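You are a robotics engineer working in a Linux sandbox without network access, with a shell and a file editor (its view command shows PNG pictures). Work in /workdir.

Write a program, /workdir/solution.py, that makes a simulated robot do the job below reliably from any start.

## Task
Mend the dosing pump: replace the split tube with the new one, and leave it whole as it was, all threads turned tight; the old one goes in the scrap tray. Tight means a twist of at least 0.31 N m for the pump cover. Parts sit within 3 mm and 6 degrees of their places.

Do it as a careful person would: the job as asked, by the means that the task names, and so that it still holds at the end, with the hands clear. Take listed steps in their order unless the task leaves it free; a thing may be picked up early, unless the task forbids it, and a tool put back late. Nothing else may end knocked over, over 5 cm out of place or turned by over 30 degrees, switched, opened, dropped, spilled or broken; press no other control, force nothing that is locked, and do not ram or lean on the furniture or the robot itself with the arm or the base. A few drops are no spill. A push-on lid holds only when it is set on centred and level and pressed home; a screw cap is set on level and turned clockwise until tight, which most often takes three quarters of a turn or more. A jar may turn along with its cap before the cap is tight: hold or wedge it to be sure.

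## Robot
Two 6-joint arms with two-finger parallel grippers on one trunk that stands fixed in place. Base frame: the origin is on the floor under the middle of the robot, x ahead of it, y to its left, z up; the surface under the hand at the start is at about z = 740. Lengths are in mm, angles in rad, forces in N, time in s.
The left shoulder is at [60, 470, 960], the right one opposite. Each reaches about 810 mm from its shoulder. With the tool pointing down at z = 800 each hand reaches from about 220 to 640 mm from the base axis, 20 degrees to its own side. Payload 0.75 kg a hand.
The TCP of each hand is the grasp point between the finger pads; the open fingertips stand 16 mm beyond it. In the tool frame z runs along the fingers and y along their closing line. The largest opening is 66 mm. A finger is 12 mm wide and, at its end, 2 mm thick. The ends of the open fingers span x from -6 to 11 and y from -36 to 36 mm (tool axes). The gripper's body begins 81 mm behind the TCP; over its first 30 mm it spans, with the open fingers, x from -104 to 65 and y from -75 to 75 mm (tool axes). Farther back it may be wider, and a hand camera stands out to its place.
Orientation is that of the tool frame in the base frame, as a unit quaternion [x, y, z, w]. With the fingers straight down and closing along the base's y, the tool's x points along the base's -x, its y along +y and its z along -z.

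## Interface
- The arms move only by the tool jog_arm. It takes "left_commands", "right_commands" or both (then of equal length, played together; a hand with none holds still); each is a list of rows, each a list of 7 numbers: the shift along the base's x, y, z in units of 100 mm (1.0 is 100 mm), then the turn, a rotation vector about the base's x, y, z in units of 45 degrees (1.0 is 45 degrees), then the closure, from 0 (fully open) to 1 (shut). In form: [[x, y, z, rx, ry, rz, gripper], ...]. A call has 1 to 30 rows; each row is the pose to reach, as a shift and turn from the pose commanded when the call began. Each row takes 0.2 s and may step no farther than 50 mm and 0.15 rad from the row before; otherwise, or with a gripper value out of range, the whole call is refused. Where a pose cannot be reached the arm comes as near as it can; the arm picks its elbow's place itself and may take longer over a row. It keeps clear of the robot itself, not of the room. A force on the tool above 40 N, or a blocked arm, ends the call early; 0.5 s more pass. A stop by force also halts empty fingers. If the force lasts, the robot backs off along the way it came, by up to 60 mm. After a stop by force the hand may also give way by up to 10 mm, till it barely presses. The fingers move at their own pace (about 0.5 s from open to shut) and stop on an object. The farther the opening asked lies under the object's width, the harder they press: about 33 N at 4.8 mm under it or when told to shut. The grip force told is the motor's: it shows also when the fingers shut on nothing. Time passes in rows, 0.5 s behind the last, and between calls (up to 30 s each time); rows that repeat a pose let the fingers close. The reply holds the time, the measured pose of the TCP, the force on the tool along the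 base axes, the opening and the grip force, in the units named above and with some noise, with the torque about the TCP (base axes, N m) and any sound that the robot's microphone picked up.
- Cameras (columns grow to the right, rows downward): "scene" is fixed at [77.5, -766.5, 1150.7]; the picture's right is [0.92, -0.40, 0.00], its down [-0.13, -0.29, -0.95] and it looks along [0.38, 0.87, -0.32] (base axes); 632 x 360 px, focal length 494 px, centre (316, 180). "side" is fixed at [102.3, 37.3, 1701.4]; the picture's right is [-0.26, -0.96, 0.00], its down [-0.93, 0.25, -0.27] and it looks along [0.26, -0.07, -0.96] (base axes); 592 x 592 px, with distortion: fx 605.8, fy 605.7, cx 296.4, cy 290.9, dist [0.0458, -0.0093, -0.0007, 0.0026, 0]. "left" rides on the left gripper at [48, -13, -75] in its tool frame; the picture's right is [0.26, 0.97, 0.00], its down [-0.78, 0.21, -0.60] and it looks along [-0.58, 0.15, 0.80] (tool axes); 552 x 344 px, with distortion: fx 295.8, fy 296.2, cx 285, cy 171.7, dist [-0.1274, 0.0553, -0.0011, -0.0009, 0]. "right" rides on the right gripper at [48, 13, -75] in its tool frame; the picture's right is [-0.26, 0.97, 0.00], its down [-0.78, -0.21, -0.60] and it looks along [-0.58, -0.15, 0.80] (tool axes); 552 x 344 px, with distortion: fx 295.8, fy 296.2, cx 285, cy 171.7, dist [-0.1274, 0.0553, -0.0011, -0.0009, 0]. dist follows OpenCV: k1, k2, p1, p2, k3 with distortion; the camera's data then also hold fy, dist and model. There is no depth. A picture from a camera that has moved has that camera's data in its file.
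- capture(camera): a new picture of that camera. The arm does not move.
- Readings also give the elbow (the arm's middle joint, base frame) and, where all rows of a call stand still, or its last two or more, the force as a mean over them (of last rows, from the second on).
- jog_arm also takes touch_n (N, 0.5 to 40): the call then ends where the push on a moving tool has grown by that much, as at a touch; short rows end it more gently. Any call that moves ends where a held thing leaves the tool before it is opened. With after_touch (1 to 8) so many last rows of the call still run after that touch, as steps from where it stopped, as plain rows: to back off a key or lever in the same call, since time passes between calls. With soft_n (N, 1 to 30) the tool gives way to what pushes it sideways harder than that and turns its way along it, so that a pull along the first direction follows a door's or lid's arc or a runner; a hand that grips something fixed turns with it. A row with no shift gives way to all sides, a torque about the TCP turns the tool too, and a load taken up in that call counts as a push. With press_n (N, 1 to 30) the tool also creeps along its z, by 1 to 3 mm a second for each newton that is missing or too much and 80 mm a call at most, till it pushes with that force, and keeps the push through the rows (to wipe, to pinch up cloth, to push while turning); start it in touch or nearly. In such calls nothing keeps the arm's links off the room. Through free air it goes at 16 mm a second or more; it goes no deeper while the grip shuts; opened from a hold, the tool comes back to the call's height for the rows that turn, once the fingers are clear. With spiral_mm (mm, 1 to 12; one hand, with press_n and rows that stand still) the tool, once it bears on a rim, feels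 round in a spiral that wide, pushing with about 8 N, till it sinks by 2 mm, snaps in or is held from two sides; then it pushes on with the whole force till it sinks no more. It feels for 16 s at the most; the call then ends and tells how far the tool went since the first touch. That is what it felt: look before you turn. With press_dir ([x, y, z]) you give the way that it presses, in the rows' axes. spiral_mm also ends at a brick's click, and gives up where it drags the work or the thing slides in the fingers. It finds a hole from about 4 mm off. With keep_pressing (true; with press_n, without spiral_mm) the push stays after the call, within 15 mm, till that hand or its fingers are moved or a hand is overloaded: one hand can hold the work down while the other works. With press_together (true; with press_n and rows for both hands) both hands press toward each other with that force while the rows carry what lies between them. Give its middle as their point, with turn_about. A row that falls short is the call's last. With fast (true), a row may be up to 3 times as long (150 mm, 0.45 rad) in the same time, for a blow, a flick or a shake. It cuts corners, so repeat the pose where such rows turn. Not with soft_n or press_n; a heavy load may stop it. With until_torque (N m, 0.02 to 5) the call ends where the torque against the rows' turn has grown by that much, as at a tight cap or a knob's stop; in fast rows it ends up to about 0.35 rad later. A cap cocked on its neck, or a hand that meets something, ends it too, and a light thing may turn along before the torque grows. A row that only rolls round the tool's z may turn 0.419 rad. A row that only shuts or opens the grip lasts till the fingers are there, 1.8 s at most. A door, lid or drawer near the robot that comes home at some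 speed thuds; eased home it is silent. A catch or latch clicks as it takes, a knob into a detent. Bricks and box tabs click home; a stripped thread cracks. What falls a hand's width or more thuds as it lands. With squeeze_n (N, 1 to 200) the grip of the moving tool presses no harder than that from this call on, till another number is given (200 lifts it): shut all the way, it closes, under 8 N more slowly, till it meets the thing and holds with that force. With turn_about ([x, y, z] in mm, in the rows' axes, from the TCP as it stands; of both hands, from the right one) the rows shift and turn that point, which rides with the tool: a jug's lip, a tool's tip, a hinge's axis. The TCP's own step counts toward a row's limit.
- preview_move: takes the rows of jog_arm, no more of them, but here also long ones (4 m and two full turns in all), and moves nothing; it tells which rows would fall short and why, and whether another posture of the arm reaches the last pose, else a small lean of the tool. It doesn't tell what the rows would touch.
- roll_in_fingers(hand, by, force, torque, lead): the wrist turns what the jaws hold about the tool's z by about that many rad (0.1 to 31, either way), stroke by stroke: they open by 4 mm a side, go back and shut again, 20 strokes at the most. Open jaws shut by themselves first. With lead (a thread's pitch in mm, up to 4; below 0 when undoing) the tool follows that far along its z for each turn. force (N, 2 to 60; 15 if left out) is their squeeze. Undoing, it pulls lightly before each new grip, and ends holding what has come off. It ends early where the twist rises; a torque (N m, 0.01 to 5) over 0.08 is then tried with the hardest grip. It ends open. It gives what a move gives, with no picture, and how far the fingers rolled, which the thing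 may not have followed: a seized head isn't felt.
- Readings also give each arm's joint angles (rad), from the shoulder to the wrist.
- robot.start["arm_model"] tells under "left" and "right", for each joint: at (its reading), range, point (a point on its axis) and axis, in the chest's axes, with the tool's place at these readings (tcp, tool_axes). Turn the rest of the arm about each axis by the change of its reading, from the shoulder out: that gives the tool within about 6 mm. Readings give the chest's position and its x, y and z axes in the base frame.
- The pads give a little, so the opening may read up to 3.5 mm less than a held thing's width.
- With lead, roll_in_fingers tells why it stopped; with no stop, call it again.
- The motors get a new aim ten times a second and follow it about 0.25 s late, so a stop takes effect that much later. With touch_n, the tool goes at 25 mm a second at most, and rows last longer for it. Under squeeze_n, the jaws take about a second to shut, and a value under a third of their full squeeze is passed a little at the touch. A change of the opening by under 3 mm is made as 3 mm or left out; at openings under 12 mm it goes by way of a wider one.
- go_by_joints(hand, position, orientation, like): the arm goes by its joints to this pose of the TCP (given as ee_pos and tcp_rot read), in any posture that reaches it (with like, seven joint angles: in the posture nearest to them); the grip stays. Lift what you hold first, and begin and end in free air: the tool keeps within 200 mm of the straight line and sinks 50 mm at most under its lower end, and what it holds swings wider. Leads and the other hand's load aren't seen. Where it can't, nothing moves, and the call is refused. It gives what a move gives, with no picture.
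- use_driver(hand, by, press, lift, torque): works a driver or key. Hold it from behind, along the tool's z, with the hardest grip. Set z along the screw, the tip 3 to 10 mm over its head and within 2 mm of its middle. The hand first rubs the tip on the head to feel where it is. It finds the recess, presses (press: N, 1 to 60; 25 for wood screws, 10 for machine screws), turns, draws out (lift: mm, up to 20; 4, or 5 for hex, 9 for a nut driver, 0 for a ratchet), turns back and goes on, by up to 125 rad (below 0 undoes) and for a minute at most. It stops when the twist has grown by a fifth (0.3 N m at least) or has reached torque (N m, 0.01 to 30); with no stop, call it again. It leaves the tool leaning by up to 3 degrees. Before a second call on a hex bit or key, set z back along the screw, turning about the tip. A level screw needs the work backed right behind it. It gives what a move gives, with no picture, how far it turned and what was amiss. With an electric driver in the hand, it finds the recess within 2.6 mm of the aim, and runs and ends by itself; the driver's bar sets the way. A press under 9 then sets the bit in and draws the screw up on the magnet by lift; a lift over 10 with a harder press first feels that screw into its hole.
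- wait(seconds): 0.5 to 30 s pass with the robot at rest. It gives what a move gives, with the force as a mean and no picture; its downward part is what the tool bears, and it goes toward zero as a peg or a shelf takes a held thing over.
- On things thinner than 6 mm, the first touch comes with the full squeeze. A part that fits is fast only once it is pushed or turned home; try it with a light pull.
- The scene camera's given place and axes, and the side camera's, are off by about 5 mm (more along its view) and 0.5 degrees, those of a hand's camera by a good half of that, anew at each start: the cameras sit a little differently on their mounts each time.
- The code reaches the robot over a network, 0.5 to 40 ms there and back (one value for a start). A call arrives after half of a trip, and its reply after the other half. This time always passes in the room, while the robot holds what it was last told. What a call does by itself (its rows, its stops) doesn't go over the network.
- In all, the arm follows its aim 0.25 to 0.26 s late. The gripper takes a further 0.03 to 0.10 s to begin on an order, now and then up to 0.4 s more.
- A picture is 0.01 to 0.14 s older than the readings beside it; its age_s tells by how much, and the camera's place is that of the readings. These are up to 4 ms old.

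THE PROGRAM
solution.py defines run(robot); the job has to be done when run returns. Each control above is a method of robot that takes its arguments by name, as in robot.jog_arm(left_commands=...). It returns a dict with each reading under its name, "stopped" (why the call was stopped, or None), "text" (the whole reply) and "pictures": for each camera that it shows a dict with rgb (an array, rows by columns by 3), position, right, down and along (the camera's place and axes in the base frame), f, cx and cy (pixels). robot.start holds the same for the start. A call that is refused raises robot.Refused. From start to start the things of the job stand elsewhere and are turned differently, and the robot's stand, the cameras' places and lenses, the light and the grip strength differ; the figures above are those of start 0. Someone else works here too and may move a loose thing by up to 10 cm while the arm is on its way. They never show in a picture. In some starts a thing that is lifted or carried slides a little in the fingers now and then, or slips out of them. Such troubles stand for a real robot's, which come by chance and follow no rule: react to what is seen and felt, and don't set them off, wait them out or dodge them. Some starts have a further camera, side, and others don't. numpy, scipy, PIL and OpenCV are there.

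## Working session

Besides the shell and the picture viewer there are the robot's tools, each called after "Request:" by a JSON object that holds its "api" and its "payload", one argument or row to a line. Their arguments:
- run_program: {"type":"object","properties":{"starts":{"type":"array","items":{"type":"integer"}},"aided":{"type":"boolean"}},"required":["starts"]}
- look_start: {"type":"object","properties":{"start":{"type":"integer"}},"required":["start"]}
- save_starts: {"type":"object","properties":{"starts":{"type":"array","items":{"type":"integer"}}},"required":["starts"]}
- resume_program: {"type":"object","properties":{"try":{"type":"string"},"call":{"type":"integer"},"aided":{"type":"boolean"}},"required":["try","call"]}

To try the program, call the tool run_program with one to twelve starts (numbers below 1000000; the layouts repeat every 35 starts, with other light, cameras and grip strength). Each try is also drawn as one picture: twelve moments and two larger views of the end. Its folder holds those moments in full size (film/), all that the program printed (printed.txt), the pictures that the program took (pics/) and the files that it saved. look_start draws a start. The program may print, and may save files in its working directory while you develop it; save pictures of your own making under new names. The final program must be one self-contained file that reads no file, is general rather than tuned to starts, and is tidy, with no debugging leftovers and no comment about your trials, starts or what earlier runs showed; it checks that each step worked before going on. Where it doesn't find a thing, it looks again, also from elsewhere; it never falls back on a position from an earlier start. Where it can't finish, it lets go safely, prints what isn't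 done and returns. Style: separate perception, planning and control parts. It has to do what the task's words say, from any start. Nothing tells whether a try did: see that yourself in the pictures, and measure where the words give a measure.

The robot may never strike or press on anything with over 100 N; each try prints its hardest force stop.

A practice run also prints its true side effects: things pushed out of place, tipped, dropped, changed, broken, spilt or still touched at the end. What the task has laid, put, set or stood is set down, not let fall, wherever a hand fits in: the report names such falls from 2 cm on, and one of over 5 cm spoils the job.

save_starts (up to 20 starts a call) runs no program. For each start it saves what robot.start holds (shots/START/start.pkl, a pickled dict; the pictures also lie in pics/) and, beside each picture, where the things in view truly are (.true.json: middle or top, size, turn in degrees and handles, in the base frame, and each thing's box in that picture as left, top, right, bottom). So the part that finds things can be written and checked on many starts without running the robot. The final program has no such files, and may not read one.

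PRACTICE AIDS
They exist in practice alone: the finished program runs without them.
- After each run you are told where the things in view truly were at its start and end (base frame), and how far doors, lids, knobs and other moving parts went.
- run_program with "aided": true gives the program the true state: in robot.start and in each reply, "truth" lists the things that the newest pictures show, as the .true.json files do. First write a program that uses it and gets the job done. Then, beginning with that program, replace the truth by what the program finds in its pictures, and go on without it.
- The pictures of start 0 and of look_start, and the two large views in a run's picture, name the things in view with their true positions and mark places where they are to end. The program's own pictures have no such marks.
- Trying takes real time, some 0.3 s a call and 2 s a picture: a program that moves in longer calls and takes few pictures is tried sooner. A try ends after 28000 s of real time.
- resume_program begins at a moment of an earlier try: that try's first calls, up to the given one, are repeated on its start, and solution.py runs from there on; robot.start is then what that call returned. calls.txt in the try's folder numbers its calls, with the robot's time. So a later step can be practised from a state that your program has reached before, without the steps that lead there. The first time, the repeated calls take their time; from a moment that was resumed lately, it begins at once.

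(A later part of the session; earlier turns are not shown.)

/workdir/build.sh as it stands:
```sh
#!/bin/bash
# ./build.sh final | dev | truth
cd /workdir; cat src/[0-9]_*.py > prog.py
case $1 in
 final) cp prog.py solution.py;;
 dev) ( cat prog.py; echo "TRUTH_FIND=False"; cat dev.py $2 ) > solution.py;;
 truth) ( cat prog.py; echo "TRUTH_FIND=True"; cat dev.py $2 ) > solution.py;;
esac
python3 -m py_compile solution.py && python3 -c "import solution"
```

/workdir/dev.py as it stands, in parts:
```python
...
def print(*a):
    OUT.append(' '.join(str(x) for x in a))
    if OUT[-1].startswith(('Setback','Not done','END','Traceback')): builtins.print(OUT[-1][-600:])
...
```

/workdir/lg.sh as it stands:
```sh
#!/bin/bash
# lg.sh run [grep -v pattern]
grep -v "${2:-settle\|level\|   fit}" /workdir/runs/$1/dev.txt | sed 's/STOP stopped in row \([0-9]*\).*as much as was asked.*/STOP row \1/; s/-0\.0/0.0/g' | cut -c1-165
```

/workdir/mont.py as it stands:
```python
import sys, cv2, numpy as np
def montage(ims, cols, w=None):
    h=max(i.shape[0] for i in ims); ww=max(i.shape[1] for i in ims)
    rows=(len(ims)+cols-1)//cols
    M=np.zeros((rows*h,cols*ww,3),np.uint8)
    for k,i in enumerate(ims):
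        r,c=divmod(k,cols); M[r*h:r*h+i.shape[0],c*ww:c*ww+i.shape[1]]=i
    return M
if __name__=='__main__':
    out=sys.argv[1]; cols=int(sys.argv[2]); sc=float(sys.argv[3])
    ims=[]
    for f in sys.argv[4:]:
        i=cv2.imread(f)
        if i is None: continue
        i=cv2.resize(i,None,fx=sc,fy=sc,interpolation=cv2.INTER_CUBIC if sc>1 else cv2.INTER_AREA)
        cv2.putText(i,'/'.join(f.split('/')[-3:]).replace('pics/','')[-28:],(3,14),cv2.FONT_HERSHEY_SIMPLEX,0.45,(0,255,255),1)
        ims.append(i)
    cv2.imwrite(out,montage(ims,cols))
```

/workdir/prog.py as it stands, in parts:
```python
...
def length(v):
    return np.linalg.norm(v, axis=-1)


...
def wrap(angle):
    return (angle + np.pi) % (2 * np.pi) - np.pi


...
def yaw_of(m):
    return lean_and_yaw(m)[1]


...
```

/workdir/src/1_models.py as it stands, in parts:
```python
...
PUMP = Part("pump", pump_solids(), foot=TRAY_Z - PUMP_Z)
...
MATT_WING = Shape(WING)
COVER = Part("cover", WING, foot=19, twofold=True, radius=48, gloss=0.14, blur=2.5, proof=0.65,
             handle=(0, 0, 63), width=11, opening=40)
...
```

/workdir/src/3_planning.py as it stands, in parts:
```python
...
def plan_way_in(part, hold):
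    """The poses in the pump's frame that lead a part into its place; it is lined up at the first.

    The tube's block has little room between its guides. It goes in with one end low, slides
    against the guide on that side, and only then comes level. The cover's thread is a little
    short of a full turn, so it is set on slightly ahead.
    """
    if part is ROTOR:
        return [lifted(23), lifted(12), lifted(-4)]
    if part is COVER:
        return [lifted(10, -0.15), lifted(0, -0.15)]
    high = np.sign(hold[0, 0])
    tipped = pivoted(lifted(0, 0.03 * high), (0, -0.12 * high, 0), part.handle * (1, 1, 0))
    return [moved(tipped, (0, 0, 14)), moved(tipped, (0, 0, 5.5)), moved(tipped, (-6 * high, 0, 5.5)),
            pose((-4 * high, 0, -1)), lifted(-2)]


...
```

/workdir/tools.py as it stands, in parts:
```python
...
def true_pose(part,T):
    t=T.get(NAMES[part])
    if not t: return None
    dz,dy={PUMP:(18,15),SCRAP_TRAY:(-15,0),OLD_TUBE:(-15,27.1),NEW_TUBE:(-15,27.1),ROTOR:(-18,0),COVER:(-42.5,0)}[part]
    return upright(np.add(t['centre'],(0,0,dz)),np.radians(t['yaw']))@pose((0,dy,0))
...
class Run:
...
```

```bash
cd /workdir && sed -i 's/blur=2.5, proof=0.65/blur=2.5, proof=0.68/' src/1_models.py && sed -i 's/return \[lifted(10, -0.15), lifted(0, -0.15)\]/return [lifted(10, -0.12), lifted(0, -0.12)]/' src/3_planning.py && ./build.sh dev; cat > pm.py <<'E'
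# where did the pump move?  pm.py run [mm]
import sys
from tools import *
for name in sys.argv[1:]:
    r=Run(name); last=None
    for n,e in r.log.items():
        t=true_pose(PUMP,e['truth'])
        if t is None: continue
        if last is not None and (length(t[:3,3]-last[1][:3,3])>3.5 or abs(wrap(yaw_of(t)-yaw_of(last[1])))>0.04): print(r.name,last[0],'->',n,(t[:3,3]-last[1][:3,3]).round(),round(np.degrees(wrap(yaw_of(t)-yaw_of(last[1])))),'load',r.log[last[0]]['load'],e['load'],e['mounted'])
        last=n,t
E
python3 pm.py $(cd runs; ls -d 038_* 039_* 040_*)
```

```text
038_start59 31 -> 46 [3. 5. 0.] 3 load None None ['split tube', 'rotor', 'cover']
039_start70 66 -> 72 [-1. -7.  0.] 3 load None cover ['split tube', 'rotor']
039_start71 286 -> 301 [ 4. -7.  0.] -4 load None None ['rotor', 'new tube', 'cover']
039_start76 28 -> 40 [-2.  1.  0.] 5 load None None ['split tube', 'rotor', 'cover']
039_start79 24 -> 39 [2. 5. 0.] 3 load None None ['split tube', 'rotor', 'cover']
040_start99 286 -> 300 [8. 3. 0.] -5 load None None ['rotor', 'new tube', 'cover']
```

```bash
cd /workdir && ./lg.sh 040_start99 "level" | sed -n '/Done: fit the rotor/,$p' | cut -c1-150 | tail -32;  ./lg.sh 039_start71 "level" | sed -n '/Done: fit the rotor/,$p' | cut -c1-150 | tail -28 | head -14
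```

```text
[262] rel cover (0.0 1.4 7.6|0.0 -0.1 -8.0) T(-1 2 8|t0 y-8) 1.00 1.00 0.63 F 8 -7 -4
   settle 4 tol 0.7 [ 0.3 -1.3 -0.3] 0.3
[267] rel cover (-1.2 -0.5 10.1|-0.4 0.0 -8.5) T(-2 1 10|t0 y-8) 1.00 1.00 0.64 F -4 2 2
   settle 4 tol 0.7 [ 2.2 -0.8  2.1] 0.3
[272] rel cover (-0.9 -2.4 8.0|-0.3 0.2 -8.8) T(-1 -1 8|t0 y-9) 1.00 1.00 0.52 F 15 -12 -1
[273] press l (490.7 32.4 877.2|-25.1 3.9 80.7) s575 F -7 6 5 M 0.25 0.03 0.11 tw0.13 w 10.9
[274] rel cover (-0.1 -0.4 4.3|-0.1 0.0 -8.6) T(-1 0 4|t0 y-8) 1.00 1.00 0.68 F -7 6 5
[280] rel cover (-0.1 -0.3 4.6|0.0 0.2 -8.7) T(-1 0 4|t0 y-9) 0.79 1.00 1.00 F -2 1 -6
   fit282 pump 0.77/575 c0.50 (491.2 33.7 806.0|0.4 0.1 -91.2) T(488 39.3 807|t0 y-89)
   fit282 cover 0.97/78 c0.94 (491.3 31.8 810.9|0.0 0.0 -100.1) T(488 40 810.5|t0 y-98)
[283] roll l (483.4 11.7 939.8|-10.6 -9.8 75.4) s599 F 8 -8 1 M 0.03 0.05 0.12 tw0.13 w 65.9
   settle 1 tol 2.0 [-0.1  0.4  2.7] 0.2
   fit286 cover 1.00/120 c0.93 (491.4 31.0 811.7|0.0 0.0 -99.8) T(488 40 810.5|t0 y-98)
   settle 1 tol 1.0 [ 0.4  0.5 -0.9] 0.1
[288] close_on l (489.2 29.8 875.2|-5.0 -4.8 80.1) s601 F -4 2 3 M 0.18 0.47 0.02 tw0.01 w 11.8
[292] roll l (499.9 34.9 870.8|-5.4 -5.9 147.2) s600 F 9 -9 5 M 0.13 0.18 0.19 tw0.19 w 11.1
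   fit300 pump 0.74/465 c0.44 (496.6 35.3 806.1|-0.4 0.4 -96.5) T(496 42 807|t0 y-94)
   fit300 cover 1.00/82 c0.86 (499.4 36.8 807.7|0.0 0.0 -32.6) T(496 42 807.5|t0 y-30)
[301] roll l (470.6 55.3 934.2|-6.1 -5.4 -39.2) s581 F 14 -14 1 M 0.09 0.04 0.13 tw0.12 w 65.9
   settle 3 tol 2.0 [-0.2 -1.3  1.9] 0.5
   fit306 cover 1.00/120 c0.88 (499.3 36.8 807.7|0.1 0.0 -32.5) T(496 42 807.5|t0 y-30)
   settle 4 tol 1.0 [-2.7 -0.1 -1.4] 0.6
[311] close_on l (501.4 36.7 872.1|-5.9 -5.7 -32.5) s599 F -4 7 1 M 0.05 -0.2 0.04 tw0.01 w 11.2
[313] STOP stopped in row 14 (left hand): the torque grew by the amount asked; the commanded pose is now the measured one
[313] roll l (498.5 35.2 870.7|-6.3 -4.8 -88.4) s600 F -13 13 0 M 0.02 0.14 -0.3 tw-0.28 w 11.3
[314] roll l (498.7 35.5 870.8|-6.3 -4.8 -88.3) s600 F 0 1 0 M 0.12 0.41 0.2 tw0.23 w 11.3
[315] roll l (499.5 35.8 871.4|-6.4 -4.9 -88.9) s599 F 13 -14 4 M 0.0 0.47 0.38 tw0.43 w 11.3
[316] roll l (499.8 35.8 871.5|-6.8 -4.9 -89.6) s599 F 13 -13 5 M 0.07 0.55 0.46 tw0.51 w 11.5
[317] roll l (499.6 35.7 871.4|-6.7 -4.9 -90.4) s599 F 5 -6 4 M -0.23 0.47 0.48 tw0.55 w 11.5
[318] roll l (499.6 35.7 871.4|-6.7 -4.8 -91.6) s599 F 5 -5 2 M -0.27 0.45 0.51 tw0.58 w 11.5
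Done: screw the cover on tight.
END 322 calls 476.2 s; cpu 21 new tubeT(0 1 0|t0 y-1) rotorT(-0 0 0|t0 y1)
[265] rel cover (-2.4 -0.6 12.5|0.1 0.7 -8.3) T(-2 -0 12|t2 y-8) 0.94 0.94 0.60 F -2 -1 0
   settle 3 tol 0.7 [ 0.3 -0.2 -0. ] 0.2
[269] rel cover (-0.6 -0.7 10.0|-0.2 0.1 -8.8) T(-1 -0 10|t2 y-9) 0.94 0.94 0.59 F -10 -10 -1
[270] press r (435.6 -7.5 874.1|19.1 -4.2 -102.5) s546 F 0 0 6 M 0.02 0.29 0.06 tw-0.15 w 10.8
[271] rel cover (0.3 -0.3 4.1|-0.2 0.1 -8.5) T(-0 0 4|t0 y-8) 0.98 1.00 0.64 F 0 0 6
[278] rel cover (0.4 -0.1 5.0|0.1 0.1 -8.9) T(-0 0 4|t0 y-8) 0.76 1.00 1.00 F -1 -2 -3
   anywhere281 pump T(447.9 -15.3 807|t0 y-95)
   fit281 pump 0.72/497 c0.32 (435.2 -7.5 806.0|0.2 -0.2 -93.6) T(447.9 -15.3 807|t0 y-95)
   fit281 cover 1.00/84 c0.96 (434.2 -8.6 810.7|0.0 0.0 -102.5) T(448 -15 810.5|t0 y-103)
[282] roll r (430.8 -35.1 943.5|0.9 -1.0 72.3) s595 F -12 -15 -4 M 0.11 0.0 0.13 tw0.13 w 65.9
   settle 2 tol 2.0 [ 1.4 -0.9  2.2] 0.5
   fit286 cover 1.00/126 c0.95 (434.5 -9.1 810.9|0.0 0.0 -102.5) T(448 -15 810.5|t0 y-103)
   settle 4 tol 1.0 [-1.8  3.9  1.6] 0.7
[291] close_on r (433.9 -12.5 872.1|0.6 -0.8 77.4) s598 F 13 16 3 M -0.23 0.3 0.11 tw0.11 w 11.1
```

Request:
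{"api": "run_program", "payload": {
  "starts": [8,108,109,113,115,116,118,121,122,123,126,137],
  "aided": true
}}

```text
start 8: the program ran to its end; ended at 464 s after 301 calls; force stops 0; side effects: none; picture: runs/041_start8/film.png
truly, at the start (base frame, mm): dosing pump middle [453.0, 47.0, 789.0], turned -85.0 degrees; new tube middle [346.0, 170.0, 760.0], turned -90.0 degrees; pump rotor middle [468.0, 48.0, 825.0], turned -85.0 degrees; pump cover middle [468.0, 48.0, 849.0], turned -85.0 degrees; split tube middle [440.0, 46.0, 822.0], turned -85.0 degrees; scrap tray top [403.0, -138.0, 749.0], turned -90.0 degrees; scrap tray middle [403.0, -138.0, 760.0], turned -90.0 degrees; service tray middle [413.0, 10.0, 748.0], turned -90.0 degrees; blue coupling middle [361.0, -391.0, 748.0], turned 0.0 degrees; red coupling middle [447.0, -381.0, 748.0], turned 0.0 degrees; detergent pack middle [564.0, -404.0, 822.0], turned -90.0 degrees; pump leaflet middle [733.0, 19.0, 873.0], turned -93.0 degrees
truly, at the end (base frame, mm): dosing pump middle [455.0, 46.0, 789.0], turned -84.0 degrees; new tube middle [444.0, 45.0, 822.0], turned -84.0 degrees; pump rotor middle [470.0, 48.0, 825.0], turned -81.0 degrees; pump cover middle [469.0, 48.0, 850.0], turned -29.0 degrees; split tube middle [405.0, -142.0, 764.0], turned -90.0 degrees; scrap tray top [404.0, -139.0, 749.0], turned -90.0 degrees; blue coupling middle [361.0, -391.0, 748.0], turned 0.0 degrees; red coupling middle [318.0, -501.0, 748.0], turned 0.0 degrees; red coupling middle [447.0, -381.0, 748.0], turned 0.0 degrees; black plug middle [275.0, -533.0, 748.0], turned 180.0 degrees; detergent pack middle [564.0, -404.0, 822.0], turned -90.0 degrees; blue coupling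 middle [404.0, -551.0, 748.0], turned 0.0 degrees; scrap tray middle [404.0, -139.0, 760.0], turned -90.0 degrees; rinse aid pack middle [564.0, -505.0, 822.0], turned -90.0 degrees; blue hose middle [362.0, -625.0, 744.0]; red hose middle [447.0, -615.0, 744.0]
END 301 calls 463.7 s; cpu 22 new tubeT(-0 1 0|t0 y-0) rotorT(-0 0 0|t0 y3)

start 108: the program ran to its end; ended at 455 s after 308 calls; force stops 0; side effects: none; picture: runs/041_start108/film.png
truly, at the start (base frame, mm): dosing pump middle [413.0, 15.0, 789.0], turned -96.0 degrees; new tube middle [371.0, 143.0, 760.0], turned -88.0 degrees; pump rotor middle [428.0, 14.0, 825.0], turned -96.0 degrees; pump cover middle [428.0, 14.0, 849.0], turned -96.0 degrees; split tube middle [401.0, 17.0, 822.0], turned -96.0 degrees; scrap tray top [438.0, -163.0, 749.0], turned -88.0 degrees; scrap tray middle [438.0, -163.0, 760.0], turned -88.0 degrees; service tray middle [443.0, -15.0, 748.0], turned -88.0 degrees
truly, at the end (base frame, mm): dosing pump middle [414.0, 14.0, 789.0], turned -96.0 degrees; new tube middle [404.0, 16.0, 822.0], turned -96.0 degrees; pump rotor middle [429.0, 13.0, 825.0], turned -94.0 degrees; pump cover middle [429.0, 13.0, 850.0], turned -97.0 degrees; split tube middle [439.0, -165.0, 764.0], turned -89.0 degrees; scrap tray top [439.0, -164.0, 749.0], turned -88.0 degrees; blue coupling middle [411.0, -441.0, 748.0], turned 0.0 degrees; red coupling middle [497.0, -431.0, 748.0], turned 0.0 degrees; scrap tray middle [439.0, -164.0, 760.0], turned -88.0 degrees; red coupling middle [368.0, -551.0, 748.0], turned 0.0 degrees; black plug middle [325.0, -583.0, 748.0], turned -180.0 degrees; detergent pack middle [615.0, -454.0, 822.0], turned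 -90.0 degrees; blue coupling middle [454.0, -601.0, 748.0], turned 0.0 degrees; rinse aid pack middle [615.0, -555.0, 822.0], turned -90.0 degrees
END 308 calls 455.3 s; cpu 22 new tubeT(-0 2 0|t0 y1) rotorT(-1 0 0|t0 y3)

start 109: the program ran to its end; ended at 469 s after 311 calls; force stops 0; side effects: none; picture: runs/041_start109/film.png
truly, at the start (base frame, mm): dosing pump middle [456.0, 81.0, 789.0], turned -91.0 degrees; new tube middle [407.0, 224.0, 760.0], turned -93.0 degrees; pump rotor middle [471.0, 81.0, 825.0], turned -91.0 degrees; pump cover middle [471.0, 81.0, 849.0], turned -91.0 degrees; split tube middle [444.0, 82.0, 822.0], turned -91.0 degrees; scrap tray top [446.0, -87.0, 749.0], turned -93.0 degrees; scrap tray middle [446.0, -87.0, 760.0], turned -93.0 degrees; service tray middle [465.0, 61.0, 748.0], turned -93.0 degrees; blue coupling middle [411.0, -391.0, 748.0], turned 0.0 degrees; red coupling middle [497.0, -381.0, 748.0], turned 0.0 degrees
truly, at the end (base frame, mm): dosing pump middle [459.0, 80.0, 789.0], turned -92.0 degrees; new tube middle [449.0, 80.0, 822.0], turned -92.0 degrees; pump rotor middle [474.0, 79.0, 825.0], turned -89.0 degrees; pump cover middle [474.0, 79.0, 850.0], turned -89.0 degrees; split tube middle [447.0, -87.0, 764.0], turned -93.0 degrees; scrap tray top [447.0, -88.0, 749.0], turned -93.0 degrees; blue coupling middle [411.0, -391.0, 748.0], turned 0.0 degrees; red coupling middle [368.0, -501.0, 748.0], turned 0.0 degrees; black plug middle [325.0, -533.0, 748.0], turned 180.0 degrees; red coupling middle [497.0, -381.0, 748.0], turned 0.0 degrees; detergent pack middle [614.0, -404.0, 822.0], turned -90.0 degrees; blue coupling middle [454.0, -551.0, 748.0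], turned 0.0 degrees; scrap tray middle [447.0, -88.0, 760.0], turned -93.0 degrees; rinse aid pack middle [614.0, -505.0, 822.0], turned -90.0 degrees; blue hose middle [412.0, -625.0, 744.0]; service tray middle [466.0, 60.0, 748.0], turned -93.0 degrees
END 311 calls 469.3 s; cpu 20 new tubeT(0 2 0|t0 y0) rotorT(0 0 0|t0 y3)

start 113: the program ran to its end; ended at 483 s after 324 calls; force stops 0; side effects: none; picture: runs/041_start113/film.png
truly, at the start (base frame, mm): dosing pump middle [453.0, 47.0, 789.0], turned -85.0 degrees; new tube middle [346.0, 170.0, 760.0], turned -90.0 degrees; pump rotor middle [468.0, 48.0, 825.0], turned -85.0 degrees; pump cover middle [468.0, 48.0, 849.0], turned -85.0 degrees; split tube middle [440.0, 46.0, 822.0], turned -85.0 degrees; scrap tray top [403.0, -138.0, 749.0], turned -90.0 degrees; scrap tray middle [403.0, -138.0, 760.0], turned -90.0 degrees; service tray middle [413.0, 10.0, 748.0], turned -90.0 degrees; blue coupling middle [361.0, -391.0, 748.0], turned 0.0 degrees; pump leaflet middle [733.0, 19.0, 873.0], turned -93.0 degrees; detergent pack middle [564.0, -404.0, 822.0], turned -90.0 degrees
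truly, at the end (base frame, mm): dosing pump middle [454.0, 46.0, 789.0], turned -85.0 degrees; new tube middle [444.0, 45.0, 822.0], turned -85.0 degrees; pump rotor middle [469.0, 47.0, 825.0], turned -83.0 degrees; pump cover middle [469.0, 47.0, 850.0], turned 179.0 degrees; split tube middle [405.0, -143.0, 764.0], turned -91.0 degrees; scrap tray top [404.0, -139.0, 749.0], turned -90.0 degrees; blue coupling middle [361.0, -391.0, 748.0], turned 0.0 degrees; red coupling middle [447.0, -381.0, 748.0], turned 0.0 degrees; red coupling middle [318.0, -501.0, 748.0], turned 0.0 degrees; detergent pack middle [564.0, -404.0, 822.0], turned -90.0 degrees; black plug middle [275.0, -533.0, 748.0], turned 180.0 degrees; scrap tray middle [404.0, -139.0, 760.0], turned -90.0 degrees; rinse aid pack middle [564.0, -505.0, 822.0], turned -90.0 degrees; blue hose middle [362.0, -625.0, 744.0]; red hose middle [447.0, -615.0, 744.0]
END 324 calls 483.4 s; cpu 23 new tubeT(0 2 0|t0 y0) rotorT(0 0 0|t0 y2)

start 115: the program ran to its end; ended at 522 s after 363 calls; force stops 0; side effects: none; picture: runs/041_start115/film.png
truly, at the start (base frame, mm): dosing pump middle [429.0, 50.0, 789.0], turned -90.0 degrees; new tube middle [347.0, 204.0, 760.0], turned -89.0 degrees; pump rotor middle [444.0, 50.0, 825.0], turned -90.0 degrees; pump cover middle [444.0, 50.0, 849.0], turned -90.0 degrees; split tube middle [416.0, 50.0, 822.0], turned -90.0 degrees; scrap tray top [411.0, -102.0, 749.0], turned -89.0 degrees; scrap tray middle [411.0, -102.0, 760.0], turned -89.0 degrees; service tray middle [417.0, 46.0, 748.0], turned -89.0 degrees
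truly, at the end (base frame, mm): dosing pump middle [431.0, 48.0, 789.0], turned -90.0 degrees; new tube middle [420.0, 48.0, 822.0], turned -90.0 degrees; pump rotor middle [446.0, 48.0, 825.0], turned -93.0 degrees; pump cover middle [446.0, 48.0, 850.0], turned -84.0 degrees; split tube middle [412.0, -111.0, 764.0], turned -89.0 degrees; scrap tray top [412.0, -104.0, 749.0], turned -89.0 degrees; blue coupling middle [361.0, -391.0, 748.0], turned 0.0 degrees; red coupling middle [447.0, -381.0, 748.0], turned 0.0 degrees; red coupling middle [318.0, -501.0, 748.0], turned 0.0 degrees; detergent pack middle [565.0, -404.0, 822.0], turned -90.0 degrees; black plug middle [275.0, -533.0, 748.0], turned -180.0 degrees; blue coupling middle [404.0, -551.0, 748.0], turned 0.0 degrees; rinse aid pack middle [565.0, -505.0, 822.0], turned -90.0 degrees; scrap tray middle [412.0, -104.0, 760.0], turned -89.0 degrees; blue hose middle [362.0, -625.0, 744.0]; red hose middle [447.0, -615.0, 744.0]
END 363 calls 522.5 s; cpu 29 new tubeT(-0 1 0|t0 y0) rotorT(0 -1 0|t0 y-3)

start 116: the program ran to its end; ended at 554 s after 396 calls; force stops 0; side effects: none; picture: runs/041_start116/film.png
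truly, at the start (base frame, mm): dosing pump middle [351.0, 3.0, 789.0], turned -86.0 degrees; new tube middle [323.0, 123.0, 760.0], turned -88.0 degrees; pump rotor middle [366.0, 4.0, 825.0], turned -86.0 degrees; pump cover middle [366.0, 4.0, 849.0], turned -86.0 degrees; split tube middle [339.0, 2.0, 822.0], turned -86.0 degrees; scrap tray top [391.0, -183.0, 749.0], turned -88.0 degrees; scrap tray middle [391.0, -183.0, 760.0], turned -88.0 degrees; service tray middle [396.0, -35.0, 748.0], turned -88.0 degrees; blue coupling middle [361.0, -391.0, 748.0], turned 0.0 degrees; red coupling middle [447.0, -381.0, 748.0], turned 0.0 degrees; detergent pack middle [565.0, -404.0, 822.0], turned -90.0 degrees; red coupling middle [318.0, -501.0, 748.0], turned 0.0 degrees
truly, at the end (base frame, mm): dosing pump middle [355.0, 6.0, 789.0], turned -86.0 degrees; new tube middle [344.0, 5.0, 822.0], turned -86.0 degrees; pump rotor middle [369.0, 7.0, 825.0], turned -85.0 degrees; pump cover middle [369.0, 7.0, 850.0], turned -83.0 degrees; split tube middle [394.0, -183.0, 764.0], turned -89.0 degrees; scrap tray top [392.0, -183.0, 749.0], turned -88.0 degrees; blue coupling middle [361.0, -391.0, 748.0], turned 0.0 degrees; red coupling middle [447.0, -381.0, 748.0], turned 0.0 degrees; red coupling middle [318.0, -501.0, 748.0], turned 0.0 degrees; scrap tray middle [392.0, -183.0, 760.0], turned -88.0 degrees; detergent pack middle [565.0, -404.0, 822.0], turned -90.0 degrees; black plug middle [275.0, -533.0, 748.0], turned -180.0 degrees; blue coupling middle [404.0, -551.0, 748.0], turned 0.0 degrees; rinse aid pack middle [565.0, -505.0, 822.0], turned -90.0 degrees; blue hose middle [362.0, -625.0, 744.0]; red hose middle [447.0, -615.0, 744.0]
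Setback: the cover slipped out of the fingers.
END 396 calls 554.3 s; cpu 24 new tubeT(0 2 0|t0 y-0) rotorT(0 0 0|t0 y1)

start 118: the program ran to its end; ended at 478 s after 307 calls; force stops 0; side effects: none; picture: runs/041_start118/film.png
truly, at the start (base frame, mm): dosing pump middle [390.0, 31.0, 789.0], turned -101.0 degrees; new tube middle [467.0, 174.0, 760.0], turned -96.0 degrees; pump rotor middle [405.0, 28.0, 825.0], turned -101.0 degrees; pump cover middle [405.0, 28.0, 849.0], turned -101.0 degrees; split tube middle [378.0, 33.0, 822.0], turned -101.0 degrees; scrap tray top [392.0, -137.0, 749.0], turned -90.0 degrees; scrap tray middle [392.0, -137.0, 760.0], turned -90.0 degrees; service tray middle [403.0, 11.0, 748.0], turned -90.0 degrees; blue coupling middle [361.0, -391.0, 748.0], turned 0.0 degrees; red coupling middle [447.0, -381.0, 748.0], turned 0.0 degrees; detergent pack middle [565.0, -404.0, 822.0], turned -90.0 degrees; pump leaflet middle [726.0, 61.0, 873.0], turned -76.0 degrees
truly, at the end (base frame, mm): dosing pump middle [391.0, 30.0, 789.0], turned -101.0 degrees; new tube middle [380.0, 31.0, 822.0], turned -100.0 degrees; pump rotor middle [405.0, 27.0, 825.0], turned -101.0 degrees; pump cover middle [405.0, 27.0, 850.0], turned -37.0 degrees; split tube middle [393.0, -140.0, 764.0], turned -91.0 degrees; scrap tray top [393.0, -138.0, 749.0], turned -90.0 degrees; blue coupling middle [361.0, -391.0, 748.0], turned 0.0 degrees; red coupling middle [447.0, -381.0, 748.0], turned 0.0 degrees; red coupling middle [318.0, -501.0, 748.0], turned 0.0 degrees; detergent pack middle [565.0, -404.0, 822.0], turned -90.0 degrees; black plug middle [275.0, -533.0, 748.0], turned -180.0 degrees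; scrap tray middle [393.0, -138.0, 760.0], turned -90.0 degrees; blue coupling middle [404.0, -551.0, 748.0], turned 0.0 degrees; rinse aid pack middle [565.0, -505.0, 822.0], turned -90.0 degrees; blue hose middle [362.0, -625.0, 744.0]; red hose middle [447.0, -615.0, 744.0]
END 307 calls 478.3 s; cpu 20 new tubeT(-1 2 0|t0 y1) rotorT(0 0 0|t0 y0)

start 121: the program ran to its end; ended at 517 s after 343 calls; force stops 0; side effects: none; picture: runs/041_start121/film.png
truly, at the start (base frame, mm): dosing pump middle [459.0, 162.0, 789.0], turned -97.0 degrees; new tube middle [385.0, 291.0, 760.0], turned -91.0 degrees; pump rotor middle [474.0, 160.0, 825.0], turned -97.0 degrees; pump cover middle [474.0, 160.0, 849.0], turned -97.0 degrees; split tube middle [447.0, 164.0, 822.0], turned -97.0 degrees; scrap tray top [435.0, -19.0, 749.0], turned -91.0 degrees; scrap tray middle [435.0, -19.0, 760.0], turned -91.0 degrees; service tray middle [449.0, 129.0, 748.0], turned -91.0 degrees; blue coupling middle [411.0, -291.0, 748.0], turned 0.0 degrees; red coupling middle [497.0, -281.0, 748.0], turned 0.0 degrees
truly, at the end (base frame, mm): dosing pump middle [454.0, 167.0, 789.0], turned -98.0 degrees; new tube middle [443.0, 168.0, 822.0], turned -97.0 degrees; pump rotor middle [469.0, 165.0, 825.0], turned -95.0 degrees; pump cover middle [469.0, 165.0, 850.0], turned -95.0 degrees; split tube middle [433.0, -19.0, 764.0], turned -91.0 degrees; scrap tray top [436.0, -19.0, 749.0], turned -91.0 degrees; red coupling middle [368.0, -401.0, 748.0], turned 0.0 degrees; black plug middle [325.0, -433.0, 748.0], turned 180.0 degrees; blue coupling middle [411.0, -291.0, 748.0], turned 0.0 degrees; blue coupling middle [454.0, -451.0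, 748.0], turned 0.0 degrees; red coupling middle [497.0, -281.0, 748.0], turned 0.0 degrees; blue hose middle [412.0, -525.0, 744.0]; detergent pack middle [614.0, -304.0, 822.0], turned -90.0 degrees; rinse aid pack middle [614.0, -405.0, 822.0], turned -90.0 degrees; red hose middle [497.0, -515.0, 744.0]; service tray middle [449.0, 128.0, 748.0], turned -91.0 degrees
Setback: the cover slipped out of the fingers.
END 343 calls 516.7 s; cpu 32 new tubeT(0 1 0|t0 y-0) rotorT(0 0 0|t0 y3)

start 122: the program ran to its end; ended at 559 s after 405 calls; force stops 0; side effects: none; picture: runs/041_start122/film.png
truly, at the start (base frame, mm): dosing pump middle [405.0, 26.0, 789.0], turned -73.0 degrees; new tube middle [376.0, 162.0, 760.0], turned -88.0 degrees; pump rotor middle [420.0, 31.0, 825.0], turned -73.0 degrees; pump cover middle [420.0, 31.0, 849.0], turned -73.0 degrees; split tube middle [394.0, 23.0, 822.0], turned -73.0 degrees; scrap tray top [443.0, -144.0, 749.0], turned -88.0 degrees; service tray middle [449.0, 5.0, 748.0], turned -88.0 degrees; scrap tray middle [443.0, -144.0, 760.0], turned -88.0 degrees; pump leaflet middle [754.0, -42.0, 873.0], turned -88.0 degrees
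truly, at the end (base frame, mm): dosing pump middle [408.0, 24.0, 789.0], turned -73.0 degrees; new tube middle [398.0, 21.0, 822.0], turned -72.0 degrees; pump rotor middle [422.0, 29.0, 825.0], turned -72.0 degrees; pump cover middle [422.0, 28.0, 850.0], turned -67.0 degrees; split tube middle [447.0, -149.0, 764.0], turned -89.0 degrees; scrap tray top [445.0, -146.0, 749.0], turned -88.0 degrees; blue coupling middle [411.0, -441.0, 748.0], turned 0.0 degrees; red coupling middle [497.0, -431.0, 748.0], turned 0.0 degrees; red coupling middle [368.0, -551.0, 748.0], turned 0.0 degrees; scrap tray middle [445.0, -146.0, 760.0], turned -88.0 degrees; black plug middle [325.0, -583.0, 748.0], turned 180.0 degrees; detergent pack middle [614.0, -454.0, 822.0], turned -90.0 degrees; blue coupling middle [454.0, -601.0, 748.0], turned 0.0 degrees; rinse aid pack middle [614.0, -555.0, 822.0], turned -90.0 degrees
Setback: the cover is not where it was.
END 405 calls 558.7 s; cpu 26 new tubeT(-1 2 0|t0 y1) rotorT(-1 -0 0|t0 y1)

start 123: the program ran to its end; ended at 563 s after 412 calls; force stops 0; side effects: none; picture: runs/041_start123/film.png
truly, at the start (base frame, mm): dosing pump middle [421.0, 28.0, 789.0], turned -70.0 degrees; new tube middle [393.0, 169.0, 760.0], turned -93.0 degrees; pump rotor middle [436.0, 33.0, 825.0], turned -70.0 degrees; pump cover middle [436.0, 33.0, 849.0], turned -70.0 degrees; split tube middle [410.0, 24.0, 822.0], turned -70.0 degrees; scrap tray top [432.0, -141.0, 749.0], turned -93.0 degrees; service tray middle [451.0, 6.0, 748.0], turned -93.0 degrees; scrap tray middle [432.0, -141.0, 760.0], turned -93.0 degrees
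truly, at the end (base frame, mm): dosing pump middle [423.0, 27.0, 789.0], turned -70.0 degrees; new tube middle [413.0, 23.0, 822.0], turned -69.0 degrees; pump rotor middle [437.0, 32.0, 825.0], turned -67.0 degrees; pump cover middle [437.0, 32.0, 850.0], turned -65.0 degrees; split tube middle [435.0, -143.0, 764.0], turned -94.0 degrees; scrap tray top [433.0, -142.0, 749.0], turned -93.0 degrees; blue coupling middle [411.0, -391.0, 748.0], turned 0.0 degrees; red coupling middle [368.0, -501.0, 748.0], turned 0.0 degrees; black plug middle [325.0, -533.0, 748.0], turned 180.0 degrees; red coupling middle [497.0, -381.0, 748.0], turned 0.0 degrees; scrap tray middle [433.0, -142.0, 760.0], turned -93.0 degrees; detergent pack middle [614.0, -404.0, 822.0], turned -90.0 degrees; rinse aid pack middle [614.0, -505.0, 822.0], turned -90.0 degrees; blue hose middle [412.0, -625.0, 744.0]; red hose middle [497.0, -615.0, 744.0]
Setback: the new tube is not where it was.
Setback: the rotor does not go into its place.
END 412 calls 563.4 s; cpu 34 new tubeT(-1 3 0|t0 y1) rotorT(0 -0 0|t0 y3)

start 126: the program ran to its end; ended at 506 s after 355 calls; force stops 0; side effects: none; picture: runs/041_start126/film.png
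truly, at the start (base frame, mm): dosing pump middle [387.0, 2.0, 789.0], turned -84.0 degrees; new tube middle [345.0, 160.0, 760.0], turned -92.0 degrees; pump rotor middle [402.0, 4.0, 825.0], turned -84.0 degrees; pump cover middle [402.0, 4.0, 849.0], turned -84.0 degrees; split tube middle [375.0, 1.0, 822.0], turned -84.0 degrees; scrap tray top [390.0, -150.0, 749.0], turned -92.0 degrees; service tray middle [406.0, -2.0, 748.0], turned -92.0 degrees; scrap tray middle [390.0, -150.0, 760.0], turned -92.0 degrees; pump leaflet middle [712.0, 58.0, 873.0], turned -102.0 degrees; blue coupling middle [361.0, -391.0, 748.0], turned 0.0 degrees; red coupling middle [447.0, -381.0, 748.0], turned 0.0 degrees; detergent pack middle [565.0, -404.0, 822.0], turned -90.0 degrees
truly, at the end (base frame, mm): dosing pump middle [388.0, 1.0, 789.0], turned -83.0 degrees; new tube middle [378.0, -1.0, 822.0], turned -83.0 degrees; pump rotor middle [403.0, 2.0, 825.0], turned -83.0 degrees; pump cover middle [403.0, 2.0, 850.0], turned -79.0 degrees; split tube middle [390.0, -157.0, 764.0], turned -93.0 degrees; scrap tray top [391.0, -151.0, 749.0], turned -92.0 degrees; blue coupling middle [361.0, -391.0, 748.0], turned 0.0 degrees; red coupling middle [447.0, -381.0, 748.0], turned 0.0 degrees; red coupling middle [318.0, -501.0, 748.0], turned 0.0 degrees; detergent pack middle [565.0, -404.0, 822.0], turned -90.0 degrees; black plug middle [275.0, -533.0, 748.0], turned -180.0 degrees; scrap tray middle [391.0, -151.0, 760.0], turned -92.0 degrees; blue coupling middle [404.0, -551.0, 748.0], turned 0.0 degrees; rinse aid pack middle [565.0, -505.0, 822.0], turned -90.0 degrees; blue hose middle [362.0, -625.0, 744.0]; red hose middle [447.0, -615.0, 744.0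]
END 355 calls 506.3 s; cpu 23 new tubeT(1 2 0|t0 y0) rotorT(1 0 0|t0 y0)

start 137: the program ran to its end; ended at 541 s after 385 calls; force stops 0; side effects: none; picture: runs/041_start137/film.png
truly, at the start (base frame, mm): dosing pump middle [418.0, 6.0, 789.0], turned -89.0 degrees; new tube middle [328.0, 132.0, 760.0], turned -87.0 degrees; pump rotor middle [433.0, 6.0, 825.0], turned -89.0 degrees; pump cover middle [433.0, 6.0, 849.0], turned -89.0 degrees; split tube middle [406.0, 6.0, 822.0], turned -89.0 degrees; scrap tray top [403.0, -172.0, 749.0], turned -87.0 degrees; scrap tray middle [403.0, -172.0, 760.0], turned -87.0 degrees; service tray middle [404.0, -23.0, 748.0], turned -87.0 degrees; pump leaflet middle [685.0, -14.0, 873.0], turned -87.0 degrees
truly, at the end (base frame, mm): dosing pump middle [423.0, 3.0, 789.0], turned -88.0 degrees; new tube middle [413.0, 3.0, 822.0], turned -88.0 degrees; pump rotor middle [438.0, 4.0, 825.0], turned -93.0 degrees; pump cover middle [438.0, 4.0, 850.0], turned -88.0 degrees; split tube middle [404.0, -175.0, 764.0], turned -88.0 degrees; scrap tray top [404.0, -174.0, 749.0], turned -87.0 degrees; blue coupling middle [361.0, -491.0, 748.0], turned 0.0 degrees; scrap tray middle [404.0, -174.0, 760.0], turned -87.0 degrees; red coupling middle [447.0, -481.0, 748.0], turned 0.0 degrees; detergent pack middle [564.0, -505.0, 822.0], turned -90.0 degrees; red coupling middle [318.0, -601.0, 748.0], turned 0.0 degrees; black plug middle [275.0, -633.0, 748.0], turned 180.0 degrees; rinse aid pack middle [564.0, -606.0, 822.0], turned -90.0 degrees; blue coupling middle [404.0, -651.0, 748.0], turned 0.0 degrees; service tray middle [406.0, -25.0, 748.0], turned -87.0 degrees
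END 385 calls 541.0 s; cpu 24 new tubeT(1 1 0|t0 y0) rotorT(1 -0 0|t0 y-5)
```

```bash
cd /workdir && for s in 8 113 118; do echo == $s; ./lg.sh 041_start$s "level\|settle\|anywhere\|pump 0" | sed -n '/Done: fit the rotor/,$p' | sed -n '/press/,$p' | cut -c1-130 | head -24; done
```

```text
== 8
[252] press l (480.2 58.9 879.0|-14.6 0.1 88.3) s565 F 2 -3 8 M 0.05 0.02 0.03 tw0.03 w 11.0
[253] rel cover (-0.2 -0.3 3.6|0.2 -0.1 -6.6) T(-0 0 4|t0 y173) 0.99 0.99 0.73 F 2 -3 8
[260] rel cover (0.0 -0.2 5.8|0.1 -0.1 -7.1) T(1 0 4|t0 y173) 0.86 1.00 0.97 F -13 12 -3
   fit262 cover 1.00/78 c0.97 (480.7 59.1 811.1|0.0 0.0 -92.1) T(469 48 810.5|t0 y89)
[263] roll l (479.2 32.5 941.0|-6.8 -6.2 83.2) s600 F -13 14 -3 M 0.07 0.07 0.1 tw0.10 w 66.1
   fit267 cover 0.99/100 c0.95 (479.0 59.2 811.2|0.0 0.0 -92.5) T(469 48 810.5|t0 y89)
[270] close_on l (478.5 59.2 877.9|0.1 0.1 87.5) s598 F -12 13 -2 M 0.07 -0.14 0.04 tw0.04 w 11.0
[274] roll l (479.8 59.5 870.6|-0.1 -0.1 147.3) s596 F 3 -3 -2 M 0.06 0.02 0.16 tw0.16 w 11.0
   fit281 cover 1.00/79 c0.89 (482.5 59.5 807.9|0.0 0.0 -32.2) T(469 48 809.5|t0 y149)
[282] roll l (457.2 72.0 932.0|0.5 -0.2 -38.6) s588 F 4 -3 -2 M -0.15 0.05 0.08 tw0.08 w 66.1
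   fit286 cover 0.94/110 c0.87 (482.3 60.9 808.4|0.0 0.0 -32.5) T(469 48 809.5|t0 y149)
[291] close_on l (481.1 60.9 872.2|0.1 0.2 -32.6) s598 F -5 4 0 M 0.06 -0.1 0.14 tw0.14 w 11.0
[294] STOP stopped in row 15 (left hand): the torque grew by the amount asked; the commanded pose is now the measured one
[294] roll l (483.2 59.6 870.3|0.1 0.1 148.5) s600 F 12 -11 4 M 0.19 0.22 0.07 tw0.07 w 11.3
[295] roll l (483.3 59.6 870.3|0.1 0.1 148.5) s600 F 4 -5 3 M 0.08 0.01 0.44 tw0.44 w 11.3
[296] roll l (483.2 59.7 870.3|0.1 0.0 147.8) s599 F -5 3 1 M 0.02 -0.13 0.71 tw0.71 w 11.3
Done: screw the cover on tight.
END 301 calls 463.7 s; cpu 22 new tubeT(-0 1 0|t0 y-0) rotorT(-0 0 0|t0 y3)
== 113
[280] press l (479.8 59.0 876.1|-14.8 0.4 87.7) s564 F 2 -4 6 M 0.17 0.14 0.01 tw0.05 w 11.2
[281] rel cover (-0.5 -0.5 4.1|0.2 0.1 -7.0) T(0 0 4|t0 y-7) 0.99 1.00 0.73 F 2 -4 6
[287] rel cover (-0.5 -0.7 4.3|-0.2 0.2 -6.7) T(0 0 4|t0 y-7) 0.83 1.00 1.00 F -12 12 -3
   fit289 cover 1.00/78 c0.95 (480.8 60.9 811.0|0.0 0.0 -92.2) T(469 47 810.5|t0 y-92)
[290] roll l (481.8 32.5 939.1|-6.6 -6.5 82.6) s601 F 5 -6 2 M 0.11 0.06 0.13 tw0.12 w 65.9
   fit294 cover 1.00/111 c0.93 (479.3 60.7 810.9|0.0 0.0 -92.6) T(469 47 810.5|t0 y-92)
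[297] close_on l (478.8 61.7 875.0|0.1 0.4 87.5) s597 F -10 10 0 M 0.08 -0.11 0.01 tw0.01 w 11.2
[301] roll l (479.2 61.0 870.8|0.0 -0.1 147.1) s595 F -6 6 0 M 0.01 0.05 0.13 tw0.13 w 11.2
   fit307 cover 1.00/85 c0.92 (482.7 60.5 807.8|0.0 0.0 -32.5) T(469 47 808.5|t0 y-32)
[308] roll l (460.6 72.8 928.6|0.2 -0.8 -38.7) s587 F 15 -15 2 M 0.13 0.08 0.11 tw0.11 w 65.9
   fit312 cover 0.98/108 c0.92 (482.8 61.7 808.2|0.0 0.0 -32.6) T(469 47 808.5|t0 y-32)
[314] close_on l (482.1 61.1 870.5|-0.3 -0.1 -32.9) s596 F -5 4 2 M 0.07 -0.12 0.11 tw0.11 w 11.2
[317] STOP stopped in row 9 (left hand): the torque grew by the amount asked; the commanded pose is now the measured one
[317] roll l (482.4 61.1 869.0|-0.2 0.1 175.5) s597 F 13 -12 5 M 0.19 0.03 0.0 tw0.00 w 11.5
[318] roll l (482.4 61.1 869.0|-0.2 0.1 175.6) s597 F 10 -11 4 M 0.2 0.02 0.28 tw0.28 w 11.5
[319] roll l (482.3 61.1 869.0|-0.2 0.2 175.1) s597 F 1 -4 3 M 0.15 0.04 0.58 tw0.58 w 11.5
Done: screw the cover on tight.
END 324 calls 483.4 s; cpu 23 new tubeT(0 2 0|t0 y0) rotorT(0 0 0|t0 y2)
== 118
[234] press l (401.4 12.6 887.1|-10.0 2.2 74.1) s562 F -6 7 5 M 0.09 0.15 0.13 tw0.16 w 10.9
[235] rel cover (0.8 2.0 6.4|0.4 0.0 -7.1) T(0 2 6|t0 y-7) 0.96 0.97 0.73 F -6 7 5
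[242] rel cover (-0.7 -0.6 3.3|0.0 0.2 -7.2) T(-1 0 4|t0 y-7) 0.86 1.00 0.96 F -12 16 -5
   fit244 cover 1.00/82 c0.90 (398.5 21.9 810.9|0.0 0.0 -105.9) T(406 28 810.5|t0 y-107)
[245] roll l (394.7 -4.9 937.6|-1.9 -0.9 69.4) s600 F 4 -6 2 M 0.02 0.02 0.12 tw0.12 w 66.0
   fit250 cover 1.00/109 c0.93 (399.4 21.9 810.8|0.0 0.0 -105.9) T(406 28 810.5|t0 y-107)
[255] close_on l (399.8 24.6 872.6|0.2 0.1 74.2) s572 F 3 -3 0 M 0.04 -0.18 0.0 tw0.00 w 10.9
[259] roll l (398.9 20.7 877.1|-0.1 -0.5 138.5) s573 F 5 -5 0 M 0.03 -0.12 0.13 tw0.13 w 10.9
   fit266 cover 1.00/76 c0.89 (401.6 23.1 807.7|0.0 0.0 -41.4) T(405 27 810.5|t0 y-43)
[267] roll l (382.7 33.8 946.2|0.9 0.3 -46.8) s576 F 8 -12 0 M 0.08 0.04 0.14 tw0.14 w 66.0
   fit270 cover 1.00/111 c0.89 (400.4 22.3 808.5|0.0 0.0 -41.4) T(405 27 810.5|t0 y-43)
[275] close_on l (400.1 21.9 872.1|0.0 0.1 -41.3) s573 F 4 -5 6 M 0.22 0.08 0.02 tw0.02 w 10.9
[278] roll l (399.5 22.4 870.2|0.4 0.1 138.6) s573 F 7 -8 11 M 0.42 0.28 0.21 tw0.21 w 10.9
   fit287 cover 1.00/78 c0.91 (400.8 23.4 806.9|0.0 0.0 138.5) T(405 27 808.5|t0 y137)
[288] roll l (378.4 36.7 935.6|0.7 0.1 -47.3) s567 F 8 -10 -1 M 0.17 0.01 0.06 tw0.06 w 66.0
   fit292 cover 0.96/114 c0.88 (399.5 22.4 807.4|0.0 0.0 138.6) T(405 27 808.5|t0 y137)
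[297] close_on l (398.6 22.9 870.0|0.5 0.2 -41.6) s573 F 8 -10 7 M 0.37 0.25 0.1 tw0.10 w 10.9
[300] STOP stopped in row 14 (left hand): the torque grew by the amount asked; the commanded pose is now the measured one
[300] roll l (400.8 21.0 868.0|0.0 -0.3 142.9) s573 F 4 -5 3 M 0.18 0.01 -0.15 tw-0.15 w 10.9
[301] roll l (400.8 21.0 868.0|0.0 -0.3 143.1) s573 F -8 10 -2 M -0.22 -0.2 0.25 tw0.25 w 10.9
[302] roll l (400.7 21.0 868.0|0.0 -0.3 142.8) s573 F -8 9 -2 M -0.14 -0.12 0.62 tw0.62 w 10.9
Done: screw the cover on tight.
END 307 calls 478.3 s; cpu 20 new tubeT(-1 2 0|t0 y1) rotorT(0 0 0|t0 y0)
```

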